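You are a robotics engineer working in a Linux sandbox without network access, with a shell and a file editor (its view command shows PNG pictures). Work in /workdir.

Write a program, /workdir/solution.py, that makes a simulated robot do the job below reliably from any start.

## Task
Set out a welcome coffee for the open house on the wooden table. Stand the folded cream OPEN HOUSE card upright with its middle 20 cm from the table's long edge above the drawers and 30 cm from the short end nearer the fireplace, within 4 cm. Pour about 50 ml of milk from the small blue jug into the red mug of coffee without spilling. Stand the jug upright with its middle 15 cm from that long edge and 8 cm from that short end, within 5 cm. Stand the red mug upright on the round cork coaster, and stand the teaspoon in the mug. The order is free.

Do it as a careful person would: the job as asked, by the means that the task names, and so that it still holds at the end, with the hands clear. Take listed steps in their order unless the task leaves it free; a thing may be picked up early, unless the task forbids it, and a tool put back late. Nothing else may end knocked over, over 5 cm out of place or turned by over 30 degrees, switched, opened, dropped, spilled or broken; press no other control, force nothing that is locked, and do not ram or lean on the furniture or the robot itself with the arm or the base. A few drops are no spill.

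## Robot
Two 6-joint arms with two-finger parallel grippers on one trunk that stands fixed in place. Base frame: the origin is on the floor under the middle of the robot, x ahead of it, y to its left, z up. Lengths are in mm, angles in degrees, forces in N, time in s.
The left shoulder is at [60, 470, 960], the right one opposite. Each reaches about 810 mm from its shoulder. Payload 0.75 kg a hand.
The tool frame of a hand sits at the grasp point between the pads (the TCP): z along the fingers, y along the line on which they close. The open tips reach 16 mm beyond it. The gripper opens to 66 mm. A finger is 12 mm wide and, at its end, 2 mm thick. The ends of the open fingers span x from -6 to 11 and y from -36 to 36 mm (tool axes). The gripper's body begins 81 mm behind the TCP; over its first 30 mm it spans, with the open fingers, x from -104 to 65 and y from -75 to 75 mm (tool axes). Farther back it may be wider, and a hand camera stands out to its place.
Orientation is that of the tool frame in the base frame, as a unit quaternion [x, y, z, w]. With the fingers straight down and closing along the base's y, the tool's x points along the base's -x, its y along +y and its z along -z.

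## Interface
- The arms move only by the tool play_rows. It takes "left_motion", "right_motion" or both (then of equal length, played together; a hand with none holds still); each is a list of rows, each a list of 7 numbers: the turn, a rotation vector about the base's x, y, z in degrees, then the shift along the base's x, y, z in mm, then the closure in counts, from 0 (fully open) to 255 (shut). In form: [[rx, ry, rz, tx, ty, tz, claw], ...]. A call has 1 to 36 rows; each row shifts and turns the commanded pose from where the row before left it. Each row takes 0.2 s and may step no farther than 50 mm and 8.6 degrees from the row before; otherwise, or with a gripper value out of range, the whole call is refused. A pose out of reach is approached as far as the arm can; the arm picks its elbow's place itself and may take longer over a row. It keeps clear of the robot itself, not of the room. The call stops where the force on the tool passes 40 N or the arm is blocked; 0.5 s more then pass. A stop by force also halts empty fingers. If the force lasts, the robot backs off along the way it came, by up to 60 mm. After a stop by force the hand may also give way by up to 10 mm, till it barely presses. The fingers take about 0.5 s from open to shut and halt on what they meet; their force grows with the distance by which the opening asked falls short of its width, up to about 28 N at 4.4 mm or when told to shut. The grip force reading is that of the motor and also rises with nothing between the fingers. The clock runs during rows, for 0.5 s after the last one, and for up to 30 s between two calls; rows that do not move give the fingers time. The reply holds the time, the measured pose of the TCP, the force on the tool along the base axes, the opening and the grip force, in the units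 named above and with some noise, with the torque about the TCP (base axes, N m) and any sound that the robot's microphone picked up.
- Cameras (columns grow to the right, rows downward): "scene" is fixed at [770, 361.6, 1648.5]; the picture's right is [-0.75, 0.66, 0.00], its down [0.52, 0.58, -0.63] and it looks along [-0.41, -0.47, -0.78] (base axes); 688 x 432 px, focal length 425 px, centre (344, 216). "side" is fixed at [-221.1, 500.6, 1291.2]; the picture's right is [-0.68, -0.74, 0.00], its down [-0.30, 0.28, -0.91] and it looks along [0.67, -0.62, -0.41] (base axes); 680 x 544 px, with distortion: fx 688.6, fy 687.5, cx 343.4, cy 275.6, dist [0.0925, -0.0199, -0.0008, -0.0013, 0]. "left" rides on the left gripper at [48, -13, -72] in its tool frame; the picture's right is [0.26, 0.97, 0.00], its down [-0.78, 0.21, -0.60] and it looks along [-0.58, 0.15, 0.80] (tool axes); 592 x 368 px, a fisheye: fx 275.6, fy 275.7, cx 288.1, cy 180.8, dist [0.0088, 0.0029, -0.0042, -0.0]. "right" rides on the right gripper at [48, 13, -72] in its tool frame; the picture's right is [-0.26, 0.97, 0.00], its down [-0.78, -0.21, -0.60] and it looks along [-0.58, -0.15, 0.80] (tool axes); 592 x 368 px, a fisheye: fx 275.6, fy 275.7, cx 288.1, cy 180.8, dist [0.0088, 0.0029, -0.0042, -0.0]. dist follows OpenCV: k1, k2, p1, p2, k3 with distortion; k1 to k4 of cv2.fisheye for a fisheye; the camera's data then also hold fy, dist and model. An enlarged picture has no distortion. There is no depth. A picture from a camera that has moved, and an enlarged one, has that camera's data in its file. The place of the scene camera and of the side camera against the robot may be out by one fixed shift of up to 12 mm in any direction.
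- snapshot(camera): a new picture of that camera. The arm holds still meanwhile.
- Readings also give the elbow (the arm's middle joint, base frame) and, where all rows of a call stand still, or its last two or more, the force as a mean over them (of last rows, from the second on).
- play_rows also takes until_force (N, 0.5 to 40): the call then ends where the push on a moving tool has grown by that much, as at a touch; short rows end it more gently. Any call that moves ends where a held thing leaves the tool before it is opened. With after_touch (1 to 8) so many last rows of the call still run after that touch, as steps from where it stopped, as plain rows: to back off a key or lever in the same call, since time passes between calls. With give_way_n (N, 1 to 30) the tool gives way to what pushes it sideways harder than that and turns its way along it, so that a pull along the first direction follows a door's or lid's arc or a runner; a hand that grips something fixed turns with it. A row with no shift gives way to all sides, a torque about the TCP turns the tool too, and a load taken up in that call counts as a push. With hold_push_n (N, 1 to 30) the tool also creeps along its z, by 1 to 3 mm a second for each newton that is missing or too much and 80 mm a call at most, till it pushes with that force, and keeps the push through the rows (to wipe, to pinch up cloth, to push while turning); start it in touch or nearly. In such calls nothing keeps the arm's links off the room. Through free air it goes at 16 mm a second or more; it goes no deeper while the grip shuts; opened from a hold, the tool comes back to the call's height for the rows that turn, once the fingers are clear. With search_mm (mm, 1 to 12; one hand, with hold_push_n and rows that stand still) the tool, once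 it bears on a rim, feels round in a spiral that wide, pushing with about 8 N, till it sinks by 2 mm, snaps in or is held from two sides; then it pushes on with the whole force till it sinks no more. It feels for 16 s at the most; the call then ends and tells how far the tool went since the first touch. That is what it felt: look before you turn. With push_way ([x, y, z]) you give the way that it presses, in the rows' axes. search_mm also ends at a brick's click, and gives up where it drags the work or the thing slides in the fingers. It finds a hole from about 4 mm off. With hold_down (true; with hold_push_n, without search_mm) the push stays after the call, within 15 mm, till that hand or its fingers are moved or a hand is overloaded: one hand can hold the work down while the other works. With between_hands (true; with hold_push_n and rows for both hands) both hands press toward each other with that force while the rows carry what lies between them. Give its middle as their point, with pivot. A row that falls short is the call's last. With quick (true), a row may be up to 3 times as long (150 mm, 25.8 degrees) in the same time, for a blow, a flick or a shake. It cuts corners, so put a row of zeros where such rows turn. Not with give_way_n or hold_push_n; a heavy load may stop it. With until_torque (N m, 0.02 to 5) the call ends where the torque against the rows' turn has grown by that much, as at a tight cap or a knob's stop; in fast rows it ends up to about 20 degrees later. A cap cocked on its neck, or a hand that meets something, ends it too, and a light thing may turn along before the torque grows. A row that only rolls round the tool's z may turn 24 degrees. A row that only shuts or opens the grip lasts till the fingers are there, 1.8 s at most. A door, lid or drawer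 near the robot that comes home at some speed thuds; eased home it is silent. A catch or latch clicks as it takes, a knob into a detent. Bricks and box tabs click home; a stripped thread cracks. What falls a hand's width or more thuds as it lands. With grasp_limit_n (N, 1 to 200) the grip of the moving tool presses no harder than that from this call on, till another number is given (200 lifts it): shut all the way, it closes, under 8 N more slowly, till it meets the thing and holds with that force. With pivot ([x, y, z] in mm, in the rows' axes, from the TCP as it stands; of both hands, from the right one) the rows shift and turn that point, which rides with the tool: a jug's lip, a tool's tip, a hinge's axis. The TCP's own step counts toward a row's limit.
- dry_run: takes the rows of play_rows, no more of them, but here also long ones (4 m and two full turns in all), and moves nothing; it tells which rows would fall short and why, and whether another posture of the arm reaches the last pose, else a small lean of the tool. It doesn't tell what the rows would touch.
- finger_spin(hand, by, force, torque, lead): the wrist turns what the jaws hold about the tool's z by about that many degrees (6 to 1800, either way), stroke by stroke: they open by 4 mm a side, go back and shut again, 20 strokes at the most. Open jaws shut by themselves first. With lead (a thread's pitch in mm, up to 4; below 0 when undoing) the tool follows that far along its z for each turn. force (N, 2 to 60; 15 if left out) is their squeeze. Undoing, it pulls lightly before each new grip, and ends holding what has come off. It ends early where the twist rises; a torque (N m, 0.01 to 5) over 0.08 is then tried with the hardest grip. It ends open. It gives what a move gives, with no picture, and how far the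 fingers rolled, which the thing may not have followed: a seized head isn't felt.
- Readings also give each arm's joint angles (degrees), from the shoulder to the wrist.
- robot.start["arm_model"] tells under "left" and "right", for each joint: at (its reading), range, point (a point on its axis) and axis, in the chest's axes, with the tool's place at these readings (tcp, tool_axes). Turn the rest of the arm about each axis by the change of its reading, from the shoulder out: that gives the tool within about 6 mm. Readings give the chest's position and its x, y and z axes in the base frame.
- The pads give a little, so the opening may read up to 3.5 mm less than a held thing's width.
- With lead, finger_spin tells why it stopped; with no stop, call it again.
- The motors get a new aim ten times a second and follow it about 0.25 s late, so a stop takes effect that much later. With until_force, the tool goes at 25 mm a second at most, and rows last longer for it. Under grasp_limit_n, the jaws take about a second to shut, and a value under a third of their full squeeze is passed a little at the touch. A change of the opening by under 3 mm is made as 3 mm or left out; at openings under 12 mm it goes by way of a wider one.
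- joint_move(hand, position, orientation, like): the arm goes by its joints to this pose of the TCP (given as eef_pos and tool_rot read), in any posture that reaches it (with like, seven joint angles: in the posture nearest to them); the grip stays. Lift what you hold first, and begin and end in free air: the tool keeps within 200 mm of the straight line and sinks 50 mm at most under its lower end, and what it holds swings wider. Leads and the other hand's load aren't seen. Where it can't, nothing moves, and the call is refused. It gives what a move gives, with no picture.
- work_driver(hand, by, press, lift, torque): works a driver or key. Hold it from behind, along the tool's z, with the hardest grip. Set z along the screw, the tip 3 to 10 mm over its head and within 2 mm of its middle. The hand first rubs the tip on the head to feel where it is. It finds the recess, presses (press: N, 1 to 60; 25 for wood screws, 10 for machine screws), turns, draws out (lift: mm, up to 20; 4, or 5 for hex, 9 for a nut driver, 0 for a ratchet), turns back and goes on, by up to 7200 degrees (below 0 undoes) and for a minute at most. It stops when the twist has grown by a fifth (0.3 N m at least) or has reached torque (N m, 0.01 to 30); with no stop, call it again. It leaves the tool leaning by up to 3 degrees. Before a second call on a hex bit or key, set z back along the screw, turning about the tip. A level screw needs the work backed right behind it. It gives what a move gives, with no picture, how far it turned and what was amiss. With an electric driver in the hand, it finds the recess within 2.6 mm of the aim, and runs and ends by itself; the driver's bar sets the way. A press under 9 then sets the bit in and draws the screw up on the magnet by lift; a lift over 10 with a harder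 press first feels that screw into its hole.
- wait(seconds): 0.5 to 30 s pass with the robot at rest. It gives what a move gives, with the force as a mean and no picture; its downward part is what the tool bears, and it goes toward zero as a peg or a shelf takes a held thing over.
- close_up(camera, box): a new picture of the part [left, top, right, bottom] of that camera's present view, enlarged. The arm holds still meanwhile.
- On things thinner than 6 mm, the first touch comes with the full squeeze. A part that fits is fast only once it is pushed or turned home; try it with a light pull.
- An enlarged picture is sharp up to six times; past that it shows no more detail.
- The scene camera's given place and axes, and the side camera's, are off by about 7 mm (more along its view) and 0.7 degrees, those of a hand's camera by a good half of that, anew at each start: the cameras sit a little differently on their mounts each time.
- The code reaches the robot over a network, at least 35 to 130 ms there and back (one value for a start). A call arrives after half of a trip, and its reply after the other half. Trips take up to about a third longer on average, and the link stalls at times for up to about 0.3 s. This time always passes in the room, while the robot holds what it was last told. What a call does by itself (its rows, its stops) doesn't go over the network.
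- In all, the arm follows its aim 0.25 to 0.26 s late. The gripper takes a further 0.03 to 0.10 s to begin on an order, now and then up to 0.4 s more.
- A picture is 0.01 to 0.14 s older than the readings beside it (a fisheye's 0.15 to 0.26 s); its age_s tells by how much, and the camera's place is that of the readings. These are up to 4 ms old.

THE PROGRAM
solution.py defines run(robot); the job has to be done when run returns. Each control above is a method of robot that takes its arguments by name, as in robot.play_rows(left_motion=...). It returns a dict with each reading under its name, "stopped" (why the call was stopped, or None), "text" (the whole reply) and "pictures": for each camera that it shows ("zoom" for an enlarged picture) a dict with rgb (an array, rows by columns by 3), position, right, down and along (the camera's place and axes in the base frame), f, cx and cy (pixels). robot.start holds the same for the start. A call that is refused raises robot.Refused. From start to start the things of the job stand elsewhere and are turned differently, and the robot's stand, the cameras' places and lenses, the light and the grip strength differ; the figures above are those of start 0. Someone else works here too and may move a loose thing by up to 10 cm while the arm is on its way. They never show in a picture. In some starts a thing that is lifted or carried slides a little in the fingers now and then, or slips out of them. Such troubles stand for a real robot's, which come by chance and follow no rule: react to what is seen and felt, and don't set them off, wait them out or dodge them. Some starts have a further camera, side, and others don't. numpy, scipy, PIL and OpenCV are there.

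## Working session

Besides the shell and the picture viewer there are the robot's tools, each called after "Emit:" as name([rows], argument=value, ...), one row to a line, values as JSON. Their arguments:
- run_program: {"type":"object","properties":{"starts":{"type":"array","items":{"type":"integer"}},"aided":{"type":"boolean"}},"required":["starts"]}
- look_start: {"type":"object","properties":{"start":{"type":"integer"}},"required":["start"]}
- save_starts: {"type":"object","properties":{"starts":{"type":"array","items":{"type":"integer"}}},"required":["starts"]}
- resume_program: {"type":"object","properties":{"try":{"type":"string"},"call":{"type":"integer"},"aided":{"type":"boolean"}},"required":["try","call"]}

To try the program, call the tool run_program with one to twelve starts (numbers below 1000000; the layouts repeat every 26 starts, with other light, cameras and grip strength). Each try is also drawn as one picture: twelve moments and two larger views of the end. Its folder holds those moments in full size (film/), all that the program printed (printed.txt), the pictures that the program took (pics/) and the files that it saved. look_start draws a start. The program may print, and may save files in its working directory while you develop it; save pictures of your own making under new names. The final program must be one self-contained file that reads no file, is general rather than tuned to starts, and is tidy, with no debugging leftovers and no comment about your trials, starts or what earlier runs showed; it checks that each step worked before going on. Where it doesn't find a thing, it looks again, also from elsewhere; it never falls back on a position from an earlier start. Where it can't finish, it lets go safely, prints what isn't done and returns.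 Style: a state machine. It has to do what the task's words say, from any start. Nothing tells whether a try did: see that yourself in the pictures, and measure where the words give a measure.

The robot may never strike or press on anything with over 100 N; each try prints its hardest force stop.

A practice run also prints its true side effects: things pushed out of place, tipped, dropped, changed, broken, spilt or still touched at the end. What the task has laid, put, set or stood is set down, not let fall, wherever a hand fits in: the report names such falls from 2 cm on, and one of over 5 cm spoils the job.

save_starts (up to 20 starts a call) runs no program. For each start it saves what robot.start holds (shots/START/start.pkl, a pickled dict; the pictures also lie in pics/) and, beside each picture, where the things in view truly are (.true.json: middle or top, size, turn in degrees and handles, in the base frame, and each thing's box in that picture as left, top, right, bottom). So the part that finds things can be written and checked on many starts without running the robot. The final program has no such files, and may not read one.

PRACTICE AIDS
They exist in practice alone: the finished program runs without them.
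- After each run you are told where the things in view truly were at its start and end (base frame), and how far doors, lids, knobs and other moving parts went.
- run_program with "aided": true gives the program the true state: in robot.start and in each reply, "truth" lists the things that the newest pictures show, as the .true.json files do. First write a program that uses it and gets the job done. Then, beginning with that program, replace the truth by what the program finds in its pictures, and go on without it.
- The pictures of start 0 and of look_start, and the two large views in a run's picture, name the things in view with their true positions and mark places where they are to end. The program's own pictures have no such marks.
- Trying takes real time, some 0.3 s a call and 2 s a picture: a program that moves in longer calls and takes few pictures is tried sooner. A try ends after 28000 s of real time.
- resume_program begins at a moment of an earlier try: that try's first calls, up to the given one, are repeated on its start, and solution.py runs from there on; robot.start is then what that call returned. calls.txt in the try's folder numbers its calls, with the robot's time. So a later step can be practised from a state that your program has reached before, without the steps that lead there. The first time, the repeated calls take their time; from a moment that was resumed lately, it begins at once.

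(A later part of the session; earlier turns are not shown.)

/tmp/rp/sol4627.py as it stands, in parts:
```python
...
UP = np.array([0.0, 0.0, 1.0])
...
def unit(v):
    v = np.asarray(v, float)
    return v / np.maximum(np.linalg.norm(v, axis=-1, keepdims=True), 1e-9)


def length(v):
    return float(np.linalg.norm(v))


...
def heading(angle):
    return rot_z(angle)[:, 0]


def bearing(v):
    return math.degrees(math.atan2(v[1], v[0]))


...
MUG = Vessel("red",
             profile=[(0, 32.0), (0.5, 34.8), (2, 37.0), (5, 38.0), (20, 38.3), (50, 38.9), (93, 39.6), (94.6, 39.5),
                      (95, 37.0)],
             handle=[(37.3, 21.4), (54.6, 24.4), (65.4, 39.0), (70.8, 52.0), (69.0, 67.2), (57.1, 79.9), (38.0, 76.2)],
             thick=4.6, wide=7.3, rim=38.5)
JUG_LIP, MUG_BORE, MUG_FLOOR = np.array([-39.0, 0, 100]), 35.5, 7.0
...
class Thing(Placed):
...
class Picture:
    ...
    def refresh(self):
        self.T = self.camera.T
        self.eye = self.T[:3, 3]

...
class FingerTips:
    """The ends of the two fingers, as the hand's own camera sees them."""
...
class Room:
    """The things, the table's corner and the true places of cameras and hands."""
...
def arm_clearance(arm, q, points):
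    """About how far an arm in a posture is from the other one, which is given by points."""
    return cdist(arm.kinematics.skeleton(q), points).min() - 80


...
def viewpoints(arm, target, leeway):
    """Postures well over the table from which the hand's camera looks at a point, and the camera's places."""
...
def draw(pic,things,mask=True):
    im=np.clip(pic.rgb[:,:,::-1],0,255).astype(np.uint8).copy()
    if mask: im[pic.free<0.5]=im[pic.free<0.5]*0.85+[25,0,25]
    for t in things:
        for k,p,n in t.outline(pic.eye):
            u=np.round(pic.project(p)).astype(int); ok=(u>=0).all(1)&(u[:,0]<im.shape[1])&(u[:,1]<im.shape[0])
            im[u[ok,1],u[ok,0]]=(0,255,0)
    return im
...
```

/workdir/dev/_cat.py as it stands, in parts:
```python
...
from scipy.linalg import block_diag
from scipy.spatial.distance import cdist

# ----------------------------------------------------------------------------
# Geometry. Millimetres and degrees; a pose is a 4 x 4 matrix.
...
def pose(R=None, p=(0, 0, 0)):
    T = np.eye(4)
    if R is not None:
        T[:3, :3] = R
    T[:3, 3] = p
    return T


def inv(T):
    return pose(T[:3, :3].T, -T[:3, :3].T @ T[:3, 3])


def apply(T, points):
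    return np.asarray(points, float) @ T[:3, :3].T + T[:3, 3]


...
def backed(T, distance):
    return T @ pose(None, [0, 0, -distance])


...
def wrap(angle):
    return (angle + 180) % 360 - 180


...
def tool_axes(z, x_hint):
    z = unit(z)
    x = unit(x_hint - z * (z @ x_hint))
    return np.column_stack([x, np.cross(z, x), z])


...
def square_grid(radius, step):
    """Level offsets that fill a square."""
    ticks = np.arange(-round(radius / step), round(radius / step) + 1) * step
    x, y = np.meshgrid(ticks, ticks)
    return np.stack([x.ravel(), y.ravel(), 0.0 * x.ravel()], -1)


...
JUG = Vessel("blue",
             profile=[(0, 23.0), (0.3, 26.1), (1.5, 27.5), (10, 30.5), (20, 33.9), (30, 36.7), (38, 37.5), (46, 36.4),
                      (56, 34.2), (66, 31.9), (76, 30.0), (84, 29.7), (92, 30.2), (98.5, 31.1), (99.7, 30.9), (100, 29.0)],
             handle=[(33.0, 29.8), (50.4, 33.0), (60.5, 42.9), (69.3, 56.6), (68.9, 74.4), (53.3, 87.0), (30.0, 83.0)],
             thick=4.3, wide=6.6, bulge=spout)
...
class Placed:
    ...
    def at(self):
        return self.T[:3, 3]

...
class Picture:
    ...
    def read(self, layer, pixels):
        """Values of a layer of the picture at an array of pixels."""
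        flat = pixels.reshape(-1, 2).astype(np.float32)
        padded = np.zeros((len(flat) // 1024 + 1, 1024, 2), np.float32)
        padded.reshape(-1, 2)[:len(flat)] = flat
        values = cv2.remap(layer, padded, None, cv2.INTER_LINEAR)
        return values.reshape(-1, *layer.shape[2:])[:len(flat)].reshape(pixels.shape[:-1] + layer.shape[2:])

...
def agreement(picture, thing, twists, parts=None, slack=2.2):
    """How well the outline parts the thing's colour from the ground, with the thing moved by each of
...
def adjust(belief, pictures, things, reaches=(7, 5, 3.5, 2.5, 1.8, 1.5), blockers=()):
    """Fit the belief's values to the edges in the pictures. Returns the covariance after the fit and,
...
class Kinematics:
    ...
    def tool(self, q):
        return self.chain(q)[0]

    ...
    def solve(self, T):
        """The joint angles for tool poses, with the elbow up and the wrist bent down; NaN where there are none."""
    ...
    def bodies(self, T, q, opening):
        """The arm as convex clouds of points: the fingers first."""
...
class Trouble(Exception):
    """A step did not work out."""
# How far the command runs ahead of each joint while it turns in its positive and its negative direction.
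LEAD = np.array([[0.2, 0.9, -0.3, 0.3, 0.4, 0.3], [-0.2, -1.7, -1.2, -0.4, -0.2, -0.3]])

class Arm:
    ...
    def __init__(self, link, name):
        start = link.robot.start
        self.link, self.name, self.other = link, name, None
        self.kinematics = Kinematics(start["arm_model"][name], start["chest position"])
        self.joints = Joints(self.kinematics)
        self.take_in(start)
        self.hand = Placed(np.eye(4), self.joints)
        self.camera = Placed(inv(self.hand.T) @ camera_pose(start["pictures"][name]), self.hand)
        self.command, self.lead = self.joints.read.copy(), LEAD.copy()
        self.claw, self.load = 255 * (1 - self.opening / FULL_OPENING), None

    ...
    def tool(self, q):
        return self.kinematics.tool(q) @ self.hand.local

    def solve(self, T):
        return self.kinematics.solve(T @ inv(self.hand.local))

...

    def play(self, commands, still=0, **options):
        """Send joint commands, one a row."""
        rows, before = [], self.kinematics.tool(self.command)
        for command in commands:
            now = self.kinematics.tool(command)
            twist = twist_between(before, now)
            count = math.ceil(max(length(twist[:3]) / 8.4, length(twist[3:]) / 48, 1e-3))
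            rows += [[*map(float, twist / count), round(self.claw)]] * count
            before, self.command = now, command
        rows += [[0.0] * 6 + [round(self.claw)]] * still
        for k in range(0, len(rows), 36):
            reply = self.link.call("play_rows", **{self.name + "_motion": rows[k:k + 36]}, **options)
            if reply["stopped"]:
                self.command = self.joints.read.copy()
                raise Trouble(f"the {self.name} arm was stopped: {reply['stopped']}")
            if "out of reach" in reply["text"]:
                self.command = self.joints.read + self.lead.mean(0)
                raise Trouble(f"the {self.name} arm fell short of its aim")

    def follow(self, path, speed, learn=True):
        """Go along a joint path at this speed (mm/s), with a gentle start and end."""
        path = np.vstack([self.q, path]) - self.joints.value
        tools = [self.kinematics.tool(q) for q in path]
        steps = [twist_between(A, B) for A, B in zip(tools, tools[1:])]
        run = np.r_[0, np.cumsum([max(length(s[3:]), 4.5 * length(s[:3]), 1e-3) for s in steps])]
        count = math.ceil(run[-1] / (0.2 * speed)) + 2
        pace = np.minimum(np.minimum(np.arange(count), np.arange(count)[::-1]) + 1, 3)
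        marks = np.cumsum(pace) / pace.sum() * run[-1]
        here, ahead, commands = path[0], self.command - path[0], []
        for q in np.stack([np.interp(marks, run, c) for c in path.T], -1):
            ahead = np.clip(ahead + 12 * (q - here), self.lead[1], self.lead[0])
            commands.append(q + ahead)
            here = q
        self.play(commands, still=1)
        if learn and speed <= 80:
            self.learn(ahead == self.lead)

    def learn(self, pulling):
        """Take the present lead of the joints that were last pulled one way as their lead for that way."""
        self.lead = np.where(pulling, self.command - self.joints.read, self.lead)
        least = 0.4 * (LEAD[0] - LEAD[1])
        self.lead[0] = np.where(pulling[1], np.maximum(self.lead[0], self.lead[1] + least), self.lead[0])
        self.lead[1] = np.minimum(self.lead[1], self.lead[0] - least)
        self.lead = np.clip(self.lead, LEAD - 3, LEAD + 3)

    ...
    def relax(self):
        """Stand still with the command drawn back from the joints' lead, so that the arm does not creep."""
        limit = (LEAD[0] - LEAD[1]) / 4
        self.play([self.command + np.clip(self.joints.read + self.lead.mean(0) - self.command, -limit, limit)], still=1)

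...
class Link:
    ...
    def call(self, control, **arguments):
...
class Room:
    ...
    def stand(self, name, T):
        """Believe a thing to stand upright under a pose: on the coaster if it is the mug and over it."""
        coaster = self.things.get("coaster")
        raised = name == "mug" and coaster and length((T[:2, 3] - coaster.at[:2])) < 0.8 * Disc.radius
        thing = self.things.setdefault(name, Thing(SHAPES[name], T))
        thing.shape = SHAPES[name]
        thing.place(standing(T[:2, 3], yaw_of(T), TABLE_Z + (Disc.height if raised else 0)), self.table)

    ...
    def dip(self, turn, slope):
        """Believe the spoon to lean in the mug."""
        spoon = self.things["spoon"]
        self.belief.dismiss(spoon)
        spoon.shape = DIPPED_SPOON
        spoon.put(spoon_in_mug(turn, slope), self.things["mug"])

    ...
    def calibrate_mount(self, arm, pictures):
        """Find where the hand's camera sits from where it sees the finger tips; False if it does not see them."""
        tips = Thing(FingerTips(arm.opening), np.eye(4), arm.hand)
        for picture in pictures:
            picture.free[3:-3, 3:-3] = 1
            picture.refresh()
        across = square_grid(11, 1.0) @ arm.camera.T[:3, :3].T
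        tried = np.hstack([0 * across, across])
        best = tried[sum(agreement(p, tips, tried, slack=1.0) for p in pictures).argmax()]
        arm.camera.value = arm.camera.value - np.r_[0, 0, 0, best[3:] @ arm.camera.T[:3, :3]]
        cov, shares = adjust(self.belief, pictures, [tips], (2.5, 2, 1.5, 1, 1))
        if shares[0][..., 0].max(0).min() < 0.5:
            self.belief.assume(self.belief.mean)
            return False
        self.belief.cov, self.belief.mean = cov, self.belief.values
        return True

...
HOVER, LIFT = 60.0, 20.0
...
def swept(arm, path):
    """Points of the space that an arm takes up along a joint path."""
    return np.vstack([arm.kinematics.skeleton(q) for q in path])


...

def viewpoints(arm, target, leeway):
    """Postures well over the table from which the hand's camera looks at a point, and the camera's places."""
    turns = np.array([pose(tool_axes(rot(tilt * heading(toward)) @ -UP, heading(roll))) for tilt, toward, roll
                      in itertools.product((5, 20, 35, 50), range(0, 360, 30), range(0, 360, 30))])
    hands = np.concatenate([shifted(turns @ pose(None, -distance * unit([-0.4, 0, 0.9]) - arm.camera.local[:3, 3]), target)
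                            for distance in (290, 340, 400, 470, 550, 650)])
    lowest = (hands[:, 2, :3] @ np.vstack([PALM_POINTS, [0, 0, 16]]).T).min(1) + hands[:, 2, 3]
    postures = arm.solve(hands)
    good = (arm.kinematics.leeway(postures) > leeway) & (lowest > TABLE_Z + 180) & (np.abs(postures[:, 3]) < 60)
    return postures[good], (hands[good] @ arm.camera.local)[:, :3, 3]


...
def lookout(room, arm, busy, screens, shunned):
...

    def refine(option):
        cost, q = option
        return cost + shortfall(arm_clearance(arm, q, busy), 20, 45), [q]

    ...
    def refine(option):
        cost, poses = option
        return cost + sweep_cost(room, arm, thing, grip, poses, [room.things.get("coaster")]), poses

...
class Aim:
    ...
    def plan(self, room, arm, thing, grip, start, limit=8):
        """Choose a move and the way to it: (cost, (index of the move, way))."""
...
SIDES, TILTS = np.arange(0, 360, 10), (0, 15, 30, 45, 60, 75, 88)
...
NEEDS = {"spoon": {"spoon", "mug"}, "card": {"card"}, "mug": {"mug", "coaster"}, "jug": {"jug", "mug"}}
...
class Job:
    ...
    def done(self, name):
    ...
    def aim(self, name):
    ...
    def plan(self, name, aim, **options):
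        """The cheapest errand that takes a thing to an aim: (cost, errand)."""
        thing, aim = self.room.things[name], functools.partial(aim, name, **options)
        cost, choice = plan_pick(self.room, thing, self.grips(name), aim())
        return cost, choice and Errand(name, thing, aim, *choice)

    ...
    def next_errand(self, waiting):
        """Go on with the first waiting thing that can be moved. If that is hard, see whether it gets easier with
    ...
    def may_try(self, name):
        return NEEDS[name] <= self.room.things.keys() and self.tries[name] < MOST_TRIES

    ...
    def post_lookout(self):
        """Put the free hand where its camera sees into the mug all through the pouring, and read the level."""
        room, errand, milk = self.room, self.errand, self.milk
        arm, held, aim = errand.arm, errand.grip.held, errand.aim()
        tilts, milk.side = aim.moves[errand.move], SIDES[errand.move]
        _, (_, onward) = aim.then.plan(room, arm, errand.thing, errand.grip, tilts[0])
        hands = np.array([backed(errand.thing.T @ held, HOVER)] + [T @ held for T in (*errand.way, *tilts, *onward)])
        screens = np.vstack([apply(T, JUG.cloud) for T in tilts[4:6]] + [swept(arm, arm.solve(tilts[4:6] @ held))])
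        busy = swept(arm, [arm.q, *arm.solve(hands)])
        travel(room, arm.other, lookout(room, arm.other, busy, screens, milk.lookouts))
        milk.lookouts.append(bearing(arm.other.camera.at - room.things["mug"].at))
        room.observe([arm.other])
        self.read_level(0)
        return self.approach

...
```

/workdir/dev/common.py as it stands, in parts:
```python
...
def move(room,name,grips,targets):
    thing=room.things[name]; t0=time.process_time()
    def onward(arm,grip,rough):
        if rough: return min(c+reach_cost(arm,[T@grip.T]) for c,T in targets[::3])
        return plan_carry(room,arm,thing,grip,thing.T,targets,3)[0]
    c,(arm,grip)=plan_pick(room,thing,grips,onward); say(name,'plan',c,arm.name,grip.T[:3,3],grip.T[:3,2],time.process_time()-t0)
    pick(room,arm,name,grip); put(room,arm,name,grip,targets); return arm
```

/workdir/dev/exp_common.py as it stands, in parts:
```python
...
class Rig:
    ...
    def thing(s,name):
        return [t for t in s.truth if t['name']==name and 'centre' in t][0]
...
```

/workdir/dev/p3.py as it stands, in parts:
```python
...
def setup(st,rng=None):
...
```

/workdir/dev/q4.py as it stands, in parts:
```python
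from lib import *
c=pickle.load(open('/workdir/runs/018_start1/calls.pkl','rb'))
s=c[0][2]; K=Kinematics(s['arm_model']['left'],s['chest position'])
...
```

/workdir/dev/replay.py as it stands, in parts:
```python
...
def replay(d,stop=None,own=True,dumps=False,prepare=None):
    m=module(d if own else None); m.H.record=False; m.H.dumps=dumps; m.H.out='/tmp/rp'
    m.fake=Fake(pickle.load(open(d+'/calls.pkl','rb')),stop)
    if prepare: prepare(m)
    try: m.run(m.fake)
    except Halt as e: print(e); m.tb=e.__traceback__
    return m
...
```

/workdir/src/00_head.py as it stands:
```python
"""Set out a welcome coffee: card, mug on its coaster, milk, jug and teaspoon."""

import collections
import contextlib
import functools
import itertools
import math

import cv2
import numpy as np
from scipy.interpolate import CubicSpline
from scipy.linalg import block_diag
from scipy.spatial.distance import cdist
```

```bash
cd /workdir/dev && cat ../runs/019_start1/log.txt | cut -c1-220; for s in 1 2; do for h in left right; do python q5.py ../runs/019_start$s $h; done; done
```

```text
[  1     1] sync left asked [0. 0. 0. 0. 0. 0.] went [0.  0.1 0.  0.  0.  0. ] 0.9 s chest axes: [[1.0, 0.0, 0.0], [0.0, 1.0, 0.0], [0.0, 0.0, 1.0]]
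[  3     4]  c-r [0.2, -0.2, -0.5, 0.2, 0.1, 0.2]
[  4     5]  c-r [-0.1, -2.2, 0.2, -0.3, -0.5, -0.1]
[  6    11]  c-r [0.0, -0.1, -0.6, 0.3, 0.1, 0.1]
[  7    13]  c-r [-0.1, -2.3, 0.0, -0.2, -0.2, 0.2]
[ 10    23]  c-r [0.0, -0.3, -0.6, 0.0, 0.2, 0.2]
[ 11    24]  c-r [-0.4, -2.5, 0.0, -0.2, -0.3, -0.5]
[ 12    26] REPLY play_rows stopped in row 2 (left hand): the force on the tool changed by as much as was asked; the commanded pose now lies on the row's line, as far along as the tool got [] 
[ 12    26] the left arm was stopped: stopped in row 2 (left hand): the force on the tool changed by as much as was asked; the commanded pose now lies on the row's line, as far along as the tool got
[ 13    26] sync left asked [ 0.  -1.5 -0.4  0.   0.   0. ] went [0. 0. 0. 0. 0. 0.] 0.9 s chest axes: [[1.0, 0.0, 0.0], [0.0, 1.0, 0.0], [0.0, 0.0, 1.0]]
[ 15    32]  c-r [-0.1, 0.0, -0.9, 0.3, 0.3, 0.1]
[ 16    34]  c-r [-0.4, -2.2, 0.4, 0.1, -0.7, -0.3]
[ 18    40]  c-r [0.0, -0.3, -0.6, 0.4, 0.2, 0.1]
[ 19    41]  c-r [0.0, -2.2, 0.0, -0.2, -0.3, 0.1]
[ 22    52]  c-r [-0.1, 0.0, -1.2, 0.0, 0.5, 0.1]
[ 23    53]  c-r [-0.2, -2.5, 0.3, -0.3, -0.6, -0.2]
[ 25    58] sync right asked [0. 0. 0. 0. 0. 0.] went [0.  0.5 0.  0.  0.1 0. ] 0.8 s chest axes: [[1.0, 0.0, 0.0], [0.0, 1.0, 0.0], [0.0, 0.0, 1.0]]
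[ 27    63]  c-r [0.2, -0.3, -0.5, 0.1, -0.1, 0.2]
[ 28    65]  c-r [0.0, -1.9, 0.3, -0.3, -0.6, 0.2]
[ 30    71]  c-r [0.2, -0.4, -0.7, 0.2, 0.2, 0.3]
[ 31    72]  c-r [-0.1, -2.4, 0.8, -0.3, -0.8, 0.1]
[ 34    82]  c-r [0.0, 0.0, -1.3, 0.2, 0.4, 0.1]
[ 35    84]  c-r [-0.4, -2.0, -0.4, -0.2, 0.0, -0.4]
[ 36    85] REPLY play_rows stopped in row 1 (right hand): the force on the tool changed by as much as was asked; the commanded pose now lies on the row's line, as far along as the tool got [] 
[ 36    85] the right arm was stopped: stopped in row 1 (right hand): the force on the tool changed by as much as was asked; the commanded pose now lies on the row's line, as far along as the tool got
[ 37    86] sync right asked [ 0.  -1.5 -0.4  0.   0.   0. ] went [-0.1  0.   0.1  0.   0.   0. ] 0.8 s chest axes: [[1.0, 0.0, 0.0], [0.0, 1.0, 0.0], [0.0, 0.0, 1.0]]
[ 39    92]  c-r [0.2, -0.3, -0.4, 0.2, -0.3, 0.4]
[ 40    93]  c-r [-0.3, -2.1, 0.5, -0.2, -0.5, -0.3]
[ 42    99]  c-r [0.1, -0.5, -0.5, 0.3, 0.1, 0.3]
[ 43   100]  c-r [-0.2, -2.1, 0.1, -0.1, -0.3, -0.3]
[ 46   111]  c-r [0.0, -0.4, -0.5, 0.2, -0.2, 0.1]
[ 47   112]  c-r [-0.5, -2.4, 0.3, 0.0, -0.3, -0.4]
half [0.09 1.06 0.4  0.22 0.37 0.18] grav [-0.   -0.46 -0.54  1.34  7.28 -0.  ] mean g [ 0.    2.23  1.41 -0.01  0.03  0.  ]
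[[ 0.   -0.    0.    0.   -0.   -0.  ]
 [ 0.02  0.1   0.04  0.94 -0.2   1.07]
 [-0.    0.    0.   -0.   -0.    0.  ]
 [-0.04  0.06  0.11  0.35 -1.55  1.3 ]]
rms [0.16, 0.15, 0.2, 0.11, 0.14, 0.19] [14 17 17 12 14 19]
half [0.21 0.91 0.44 0.19 0.1  0.21] grav [  0.    -0.54  -0.09   0.29 -10.91  -0.  ] mean g [ 0.    2.23  1.41 -0.01  0.03 -0.  ]
[[ 0.    0.   -0.    0.   -0.   -0.  ]
 [-0.18  0.14 -0.06 -0.18  0.09 -0.56]
 [-0.    0.    0.   -0.   -0.   -0.  ]
 [ 0.01  0.02 -0.16  0.01  1.58 -0.63]]
rms [0.16, 0.14, 0.23, 0.14, 0.2, 0.22] [14 17 18 12 15 19]
half [0.07 0.99 0.5  0.17 0.33 0.17] grav [ 0.   -0.42 -0.41 -0.89 -0.16  0.  ] mean g [ 0.    2.22  1.42 -0.01  0.03  0.  ]
[[-0.    0.    0.    0.   -0.    0.  ]
 [-0.11 -0.08  0.03  0.57 -0.71 -0.04]
 [ 0.   -0.    0.    0.   -0.   -0.  ]
 [ 0.04  0.1  -0.01  0.27 -0.3  -0.13]]
rms [0.1, 0.19, 0.16, 0.14, 0.1, 0.15] [14 17 17 12 14 19]
half [0.1  1.07 0.45 0.15 0.29 0.15] grav [ 0.   -0.59 -0.06 -2.25 -3.9   0.  ] mean g [ 0.    2.23  1.42 -0.01  0.03 -0.  ]
[[ 0.   -0.   -0.    0.   -0.   -0.  ]
 [-0.12 -0.09 -0.06 -0.71  0.17 -0.2 ]
 [ 0.    0.   -0.    0.   -0.   -0.  ]
 [-0.03  0.17 -0.08 -1.17  0.35 -0.38]]
rms [0.17, 0.1, 0.15, 0.19, 0.09, 0.23] [14 17 18 12 15 19]
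```

```bash
cd /workdir/dev && cat > q6.py <<'EOF'
from replay import *
def prep(m):
    old=m.lookout
    def lookout(*a):
        q=old(*a); m.la=a; m.lq=q
        room,arm,busy,screens,shunned=a; mug=room.things['mug']; g=m.__dict__; globals().update({k:g[k] for k in g if k not in globals()})
        postures,eyes=viewpoints(arm,mug.at+80*UP,10); rows=[]
        for p,eye in zip(postures,eyes-mug.at):
            wall = np.array([MUG_BORE * heading(bearing(eye) + a) + 62 * UP for a in range(130, 231, 20)])
            sight = unit(eye - wall)
            mouth = wall + sight * (MUG.height - wall[:, 2:]) / sight[:, 2:]
            apart = screens - mug.at - wall[:, None]
            ahead = np.maximum((apart * sight[:, None]).sum(-1, keepdims=True), 0)
            free = np.linalg.norm(apart - ahead * sight[:, None], axis=-1).min(1) > 11
            seen = (free & (np.linalg.norm(mouth[:, :2], axis=1) < MUG_BORE - 3)).mean()
            rows.append((bearing(eye),np.degrees(np.arcsin(unit(eye)[2])),length(eye),seen,arm_clearance(arm,p,busy),float(np.all(p==q))))
        rows=np.array(rows); print(len(rows),'chosen',rows[rows[:,5]==1]); ok=rows[:,4]>20; print('ok',ok.sum()); print(rows[ok][np.argsort(-rows[ok,3])][:8]); print(rows[np.argsort(-rows[:,3])][:8])
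        return q
    m.lookout=lookout
    oc=m.Room.calibrate_mount
    def cal(room,arm,pics):
        r=oc(room,arm,pics)
        if arm.name=='left':
            tips=m.Thing(m.FingerTips(arm.opening),np.eye(4),arm.hand)
            for p in pics: p.refresh()
            cv2.imwrite('/workdir/m2.png',np.vstack([cv2.resize(m.draw(p,[tips],False)[110:260,100:500],None,fx=2.5,fy=2.5) for p in pics[:3]]))
        return r
    m.Room.calibrate_mount=cal
m=replay('/workdir/runs/018_start1',590,prepare=prep)
EOF
OMP_NUM_THREADS=1 python q6.py
```

```text
lift: the left arm was stopped: stopped in row 6 (left hand): the held thing left the tool; the commanded pose is now the measured one
carry: the left arm was stopped: stopped in row 8 (left hand): the held thing left the tool; the commanded pose is now the measured one
231 chosen [[-90.   38.7 515.8   0.2  71.9   1. ]]
ok 103
[[ -90.    38.7  515.8    0.2   71.9    1. ]
 [ -91.1   47.1  525.5    0.2   65.5    0. ]
 [ -85.7   36.5  513.2    0.2   76.1    0. ]
 [ -90.1   43.1  521.     0.2   69.6    0. ]
 [-150.    37.7  595.2    0.2   30.9    0. ]
 [ -90.    37.7  595.2    0.2  148.5    0. ]
 [ -88.    50.3  528.8    0.2   50.9    0. ]
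 [ -89.9   43.1  521.     0.2   68.5    0. ]]
[[ 179.9   46.8  343.2    0.8  -72.8    0. ]
 [-166.4   45.1  341.2    0.5  -74.7    0. ]
 [-166.4   43.7  390.3    0.5  -75.7    0. ]
 [-166.4   42.4  449.6    0.5  -71.8    0. ]
 [-175.7   39.1  384.8    0.3  -73.4    0. ]
 [-150.1   45.5  392.4    0.3  -70.5    0. ]
 [-150.1   46.8  343.2    0.3  -73.9    0. ]
 [ -89.9   46.8  343.2    0.3  -71.9    0. ]]
pour: the level in the mug is not to be seen
233 chosen [[-166.4   41.3  518.9    0.3   48.3    1. ]]
ok 103
[[-166.4   41.3  518.9    0.3   48.3    1. ]
 [-175.7   36.5  513.2    0.3   71.4    0. ]
 [-150.    38.7  515.8    0.2   47.4    0. ]
 [ -90.    38.7  515.8    0.2   25.8    0. ]
 [ -90.1   43.1  521.     0.2   22.3    0. ]
 [-154.3   36.5  513.2    0.2   51.6    0. ]
 [ -85.7   36.5  513.2    0.2   40.     0. ]
 [-149.9   43.1  521.     0.2   20.3    0. ]]
[[ 179.9   46.8  343.2    0.8  -69.2    0. ]
 [ 179.9   45.5  392.4    0.8  -44.2    0. ]
 [-166.4   43.7  390.3    0.5  -62.3    0. ]
 [-166.4   45.1  341.2    0.5  -73.6    0. ]
 [-166.4   42.4  449.6    0.5  -13.9    0. ]
 [-150.1   45.5  392.4    0.3  -54.4    0. ]
 [-150.1   46.8  343.2    0.3  -75.     0. ]
 [-175.7   39.1  384.8    0.3  -31.1    0. ]]
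stop at 590
```

View /workdir/m2.png

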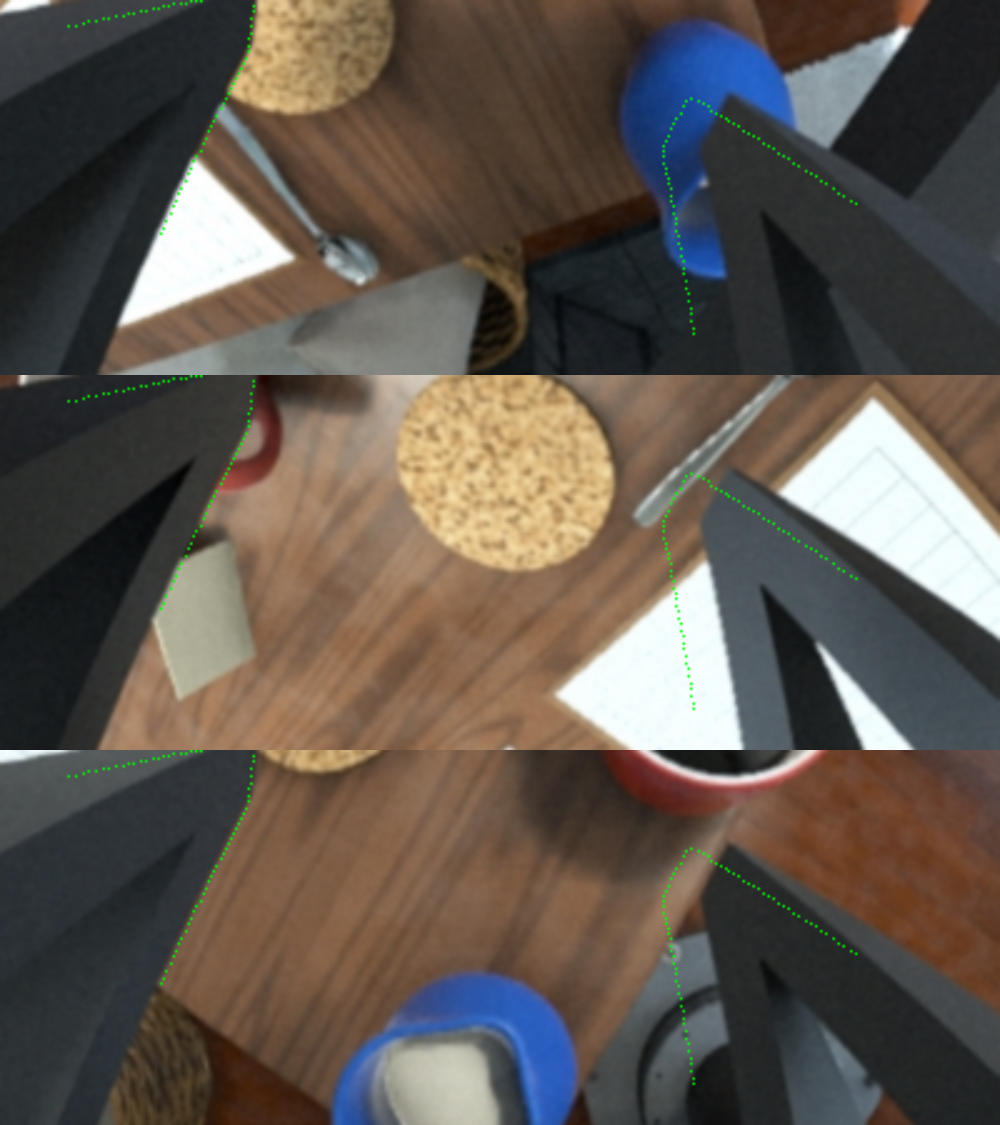

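```bash
cd /workdir && python - <<'EOF'
import re
def sub(path,old,new,count=1):
    s=open(path).read(); assert s.count(old)>=1,(path,old); open(path,'w').write(s.replace(old,new,count))
open('/workdir/dev/ed.py','w').write('''def sub(path,old,new):
    path='/workdir/'+(path if '/' in path else 'src/'+path); s=open(path).read(); assert s.count(old)==1,(path,s.count(old),old); open(path,'w').write(s.replace(old,new))
def between(path,start,end,new):
    path='/workdir/'+(path if '/' in path else 'src/'+path); s=open(path).read(); assert s.count(start)==1,(path,s.count(start),start); a=s.index(start); b=s.index(end,a+len(start)) if end else len(s); open(path,'w').write(s[:a]+new+s[b:])
''')
EOF
cd dev && python - <<'EOF'
from ed import *
sub('00_head.py','from scipy.spatial.distance import cdist\n','from scipy.spatial.distance import cdist\nfrom scipy.spatial.transform import Rotation\n')
sub('45_motion.py','LEAD = np.array([[0.2, 0.9, -0.3, 0.3, 0.4, 0.3], [-0.2, -1.7, -1.2, -0.4, -0.2, -0.3]])','LEAD = np.array([[0.15, -0.35, 0.1, 0.2, 0.2, 0.2], [-0.15, -2.6, -0.75, -0.2, -0.4, -0.2]])')
sub('45_motion.py','self.command, self.lead = self.joints.read.copy(), LEAD.copy()','self.command, self.lead = None, LEAD.copy()')
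between('45_motion.py','    def play(self','        for command in commands','''    def anchor(self):
        """Rows count from the commanded pose. Where that isn't known, command the one that holds the arm still."""
        if self.command is None:
            self.command = self.joints.read + self.lead.mean(0)
            T = self.kinematics.tool(self.command)
            with contextlib.suppress(Trouble):
                self.link.call("joint_move", hand=self.name, position=T[:3, 3].tolist(),
                               orientation=Rotation.from_matrix(T[:3, :3]).as_quat().tolist(),
                               like=np.insert(self.command, 2, 0).tolist())
        return self.command

    def play(self, commands, still=0, **options):
        """Send joint commands, one a row."""
        rows, before = [], self.kinematics.tool(self.anchor())
''')
between('45_motion.py','            if reply["stopped"]:','    def follow','''            if reply["stopped"] or "out of reach" in reply["text"]:
                self.command = None
                raise Trouble(f"the {self.name} arm was stopped: {reply['stopped'] or 'out of reach'}")

''')
sub('45_motion.py','here, ahead, commands = path[0], self.command - path[0], []','here, ahead, commands = path[0], self.anchor() - path[0], []')
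sub('45_motion.py','np.clip(self.lead, LEAD - 3, LEAD + 3)','np.clip(self.lead, LEAD - 2, LEAD + 2)')
sub('45_motion.py','''        self.play([self.command + np.clip(self.joints.read + self.lead.mean(0) - self.command, -limit, limit)], still=1)''','''        command = self.anchor()
        self.play([command + np.clip(self.joints.read + self.lead.mean(0) - command, -limit, limit)], still=1)''')
between('50_room.py','        across = square_grid(11, 1.0) @ arm','        cov, shares = adjust(self.belief, pictures, [tips]','''        shifts = np.vstack([square_grid(11, 1.0) + depth * UP for depth in range(-12, 13, 2)])
        tried = np.hstack([0 * shifts, shifts @ arm.camera.T[:3, :3].T])
        scores = sum(agreement(p, tips, tried, slack=1.0) for p in pictures)
        arm.camera.value = arm.camera.value - np.r_[0, 0, 0, shifts[scores.argmax()]]
''')
between('60_plan.py','def lookout(','    def refine(option):','''def wall_in_sight(mug_at, eye, screens):
    """The share of the mug's far wall, at the height of the drink, that is seen from a place past convex screens."""
    wall = np.array([MUG_BORE * heading(bearing(eye - mug_at) + a) + 64 * UP for a in range(116, 245, 8)])
    sight = eye - mug_at - wall
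    seen = np.linalg.norm((wall + sight * (MUG.height - wall[:, 2:]) / sight[:, 2:])[:, :2], axis=1) < MUG_BORE - 3
    axes = tool_axes(mug_at - eye, UP)

    def flat(points):
        view = (points - eye) @ axes
        return (view[:, :2] / np.maximum(view[:, 2:], 1) * length(eye - mug_at)).astype(np.float32)

    spots = flat(mug_at + wall).tolist()
    for screen in screens:
        hull = cv2.convexHull(flat(screen))
        seen &= [cv2.pointPolygonTest(hull, spot, True) < -3 for spot in spots]
    return seen.mean()


def lookout(room, arm, busy, screens, shunned):
    """The posture from which an arm best sees the level in the mug past `screens`, clear of the points `busy`
    that the other arm sweeps, and from another side than the bearings in `shunned`."""
    mug = room.things["mug"]
    options = []
    for q, eye in zip(*viewpoints(arm, mug.at + 80 * UP, 10, step=15)):
        coarse = length(eye - mug.at) / 400 / max(length(unit(eye - mug.at)[:2]), 0.1)
        tried = sum(abs(wrap(bearing(eye - mug.at) - side)) < 20 for side in shunned)
        options.append((0.3 * coarse + 3 * (1 - wall_in_sight(mug.at, eye, screens)) + tried + abs(q[3]) / 300, q))

''')
sub('60_plan.py','def viewpoints(arm, target, leeway):','def viewpoints(arm, target, leeway, step=30):')
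sub('60_plan.py','in itertools.product((5, 20, 35, 50), range(0, 360, 30), range(0, 360, 30))])','in itertools.product((5, 20, 35, 50), range(0, 360, step), range(0, 360, 30))])')
sub('90_job.py','''        screens = np.vstack([apply(T, JUG.cloud) for T in tilts[4:6]] + [swept(arm, arm.solve(tilts[4:6] @ held))])
''','''        screens = [cloud for T in tilts[4:6] for cloud in pouring_screens(arm, T, held, room.things["mug"])]
''')
open('/workdir/src/65_grips.py','a').write('''def pouring_screens(arm, jug, held, mug):
    """The convex bodies that may hide the inside of the mug while the jug is in this pose."""
    body = apply(jug, JUG.body[0].points[::2, ::3].reshape(-1, 3))
    return [body[body[:, 2] > mug.at[2] + MUG.height - 5]] + arm.kinematics.bodies(jug @ held, arm.solve(jug @ held), 4)


''')
EOF
tail -12 ../src/65_grips.py; cat > p6.py <<'EOF'
from p3 import *
import _cat
def sim(st):
    job=setup(st); room=job.room
    for _ in range(9):
        waiting=[n for n in NEEDS if job.may_try(n) and not job.done(n)]
        e=job.next_errand(waiting); job.tries[e.name]+=1; aim=e.aim(); move=aim.moves[e.move]
        if aim.then: break
        if e.name=='spoon': T=inv(room.things['mug'].T)@move[-1]; room.dip(bearing(T[:3,0]),31)
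        else: room.stand(e.name,move[-1])
    arm,held=e.arm,e.grip.held; tilts=move; mug=room.things['mug']
    _, (_, onward) = aim.then.plan(room, arm, e.thing, e.grip, tilts[0])
    hands = np.array([backed(e.thing.T @ held, HOVER)] + [T @ held for T in (*e.way, *tilts, *onward)])
    screens=[cloud for T in tilts[4:6] for cloud in pouring_screens(arm, T, held, mug)]
    busy = swept(arm, [arm.q, *arm.solve(hands)]); t0=time.time()
    q=lookout(room,arm.other,busy,screens,[]); eye=(arm.other.tool(q)@arm.other.camera.local)[:3,3]
    up=pouring_screens(arm,tilts[0],held,mug)
    print(st,arm.name,'side',SIDES[e.move],'mugyaw %.0f'%mug.yaw,'eye %.0f %.0f %.0f'%(bearing(eye-mug.at)%360,np.degrees(np.arcsin(unit(eye-mug.at)[2])),length(eye-mug.at)),'tilted',*['%.2f'%wall_in_sight(mug.at,x,screens) for x in [eye]+[room.cameras[n].at for n in room.fixed]],'upright',*['%.2f'%wall_in_sight(mug.at,x,up) for x in [eye]+[room.cameras[n].at for n in room.fixed]],'%.1fs'%(time.time()-t0),flush=True)
for st in eval(sys.argv[1]): sim(st)
EOF
export OMP_NUM_THREADS=1; python -c "import lib"; (python p6.py "range(0,26,2)" > o0.txt 2>&1 & python p6.py "range(1,26,2)" > o1.txt 2>&1; wait); sort -n o0.txt o1.txt
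```

```text
def pouring(mug_at, costs, then):
    """The aim of tilting the jug over the mug from one of the sides."""
    return Aim([[tilted_jug(mug_at, side, tilt) for tilt in TILTS] for side in SIDES], costs, margins=FINE_MARGINS, then=then)


def pouring_screens(arm, jug, held, mug):
    """The convex bodies that may hide the inside of the mug while the jug is in this pose."""
    body = apply(jug, JUG.body[0].points[::2, ::3].reshape(-1, 3))
    return [body[body[:, 2] > mug.at[2] + MUG.height - 5]] + arm.kinematics.bodies(jug @ held, arm.solve(jug @ held), 4)


0 left side 240 mugyaw 0 eye 180 42 600 tilted 0.76 0.06 0.41 upright 0.12 1.00 0.00 0.9s
1 left side 240 mugyaw 45 eye 283 40 517 tilted 0.47 0.00 0.00 upright 0.65 1.00 0.00 0.5s
2 left side 270 mugyaw 45 eye 194 46 604 tilted 0.88 0.71 0.00 upright 0.88 1.00 0.00 0.6s
3 left side 240 mugyaw 0 eye 283 40 517 tilted 0.47 0.12 0.18 upright 0.65 0.00 0.18 0.5s
4 left side 230 mugyaw 45 eye 286 42 450 tilted 0.76 0.12 0.41 upright 0.76 1.00 0.41 1.1s
5 left side 240 mugyaw -15 eye 283 40 517 tilted 0.47 0.35 0.53 upright 0.65 0.88 0.29 0.5s
6 left side 220 mugyaw 0 eye 286 47 525 tilted 0.88 0.59 0.65 upright 0.88 0.88 0.65 0.8s
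7 right side 120 mugyaw -105 eye 176 36 513 tilted 0.53 0.00 0.29 upright 0.53 1.00 0.29 0.6s
8 left side 230 mugyaw 75 eye 283 41 448 tilted 0.65 0.41 0.00 upright 0.65 1.00 0.00 0.6s
9 left side 230 mugyaw 75 eye 283 41 448 tilted 0.65 0.00 0.00 upright 0.65 1.00 0.00 0.5s
10 left side 240 mugyaw 75 eye 283 40 517 tilted 0.47 0.00 0.00 upright 0.65 1.00 0.00 0.6s
11 right side 130 mugyaw -105 eye 77 40 517 tilted 0.65 0.00 0.53 upright 0.65 1.00 0.53 0.5s
12 left side 230 mugyaw 120 eye 283 41 448 tilted 0.65 0.41 0.65 upright 0.65 0.00 0.65 0.6s
13 left side 230 mugyaw 0 eye 283 41 448 tilted 0.65 0.76 0.00 upright 0.65 0.88 0.00 0.5s
14 left side 250 mugyaw -15 eye 197 39 597 tilted 0.65 0.35 0.00 upright 0.65 1.00 0.76 0.7s
15 left side 240 mugyaw 15 eye 283 41 448 tilted 0.47 0.65 0.00 upright 0.65 0.65 0.00 0.4s
16 left side 240 mugyaw 75 eye 283 40 517 tilted 0.47 0.71 0.00 upright 0.65 1.00 0.00 0.4s
17 left side 250 mugyaw 0 eye 197 39 597 tilted 0.65 0.53 0.53 upright 0.65 0.65 0.53 0.6s
18 left side 240 mugyaw -15 eye 283 40 517 tilted 0.47 0.53 0.00 upright 0.65 1.00 0.00 0.4s
19 left side 270 mugyaw 45 eye 194 46 604 tilted 0.88 0.00 0.53 upright 0.88 0.00 0.00 1.1s
20 left side 240 mugyaw 0 eye 283 40 517 tilted 0.47 1.00 0.00 upright 0.65 1.00 0.00 0.4s
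21 left side 270 mugyaw 30 eye 194 46 604 tilted 0.88 0.06 0.29 upright 0.88 0.00 0.29 0.5s
22 left side 240 mugyaw 60 eye 283 40 517 tilted 0.47 0.53 0.24 upright 0.65 0.00 0.76 0.3s
23 left side 240 mugyaw 0 eye 283 41 448 tilted 0.47 0.76 0.29 upright 0.65 0.76 0.29 0.4s
24 left side 230 mugyaw 75 eye 283 41 448 tilted 0.65 0.00 0.41 upright 0.65 1.00 0.41 0.4s
25 left side 240 mugyaw 75 eye 283 41 448 tilted 0.47 0.65 0.29 upright 0.65 0.65 0.29 0.7s
```

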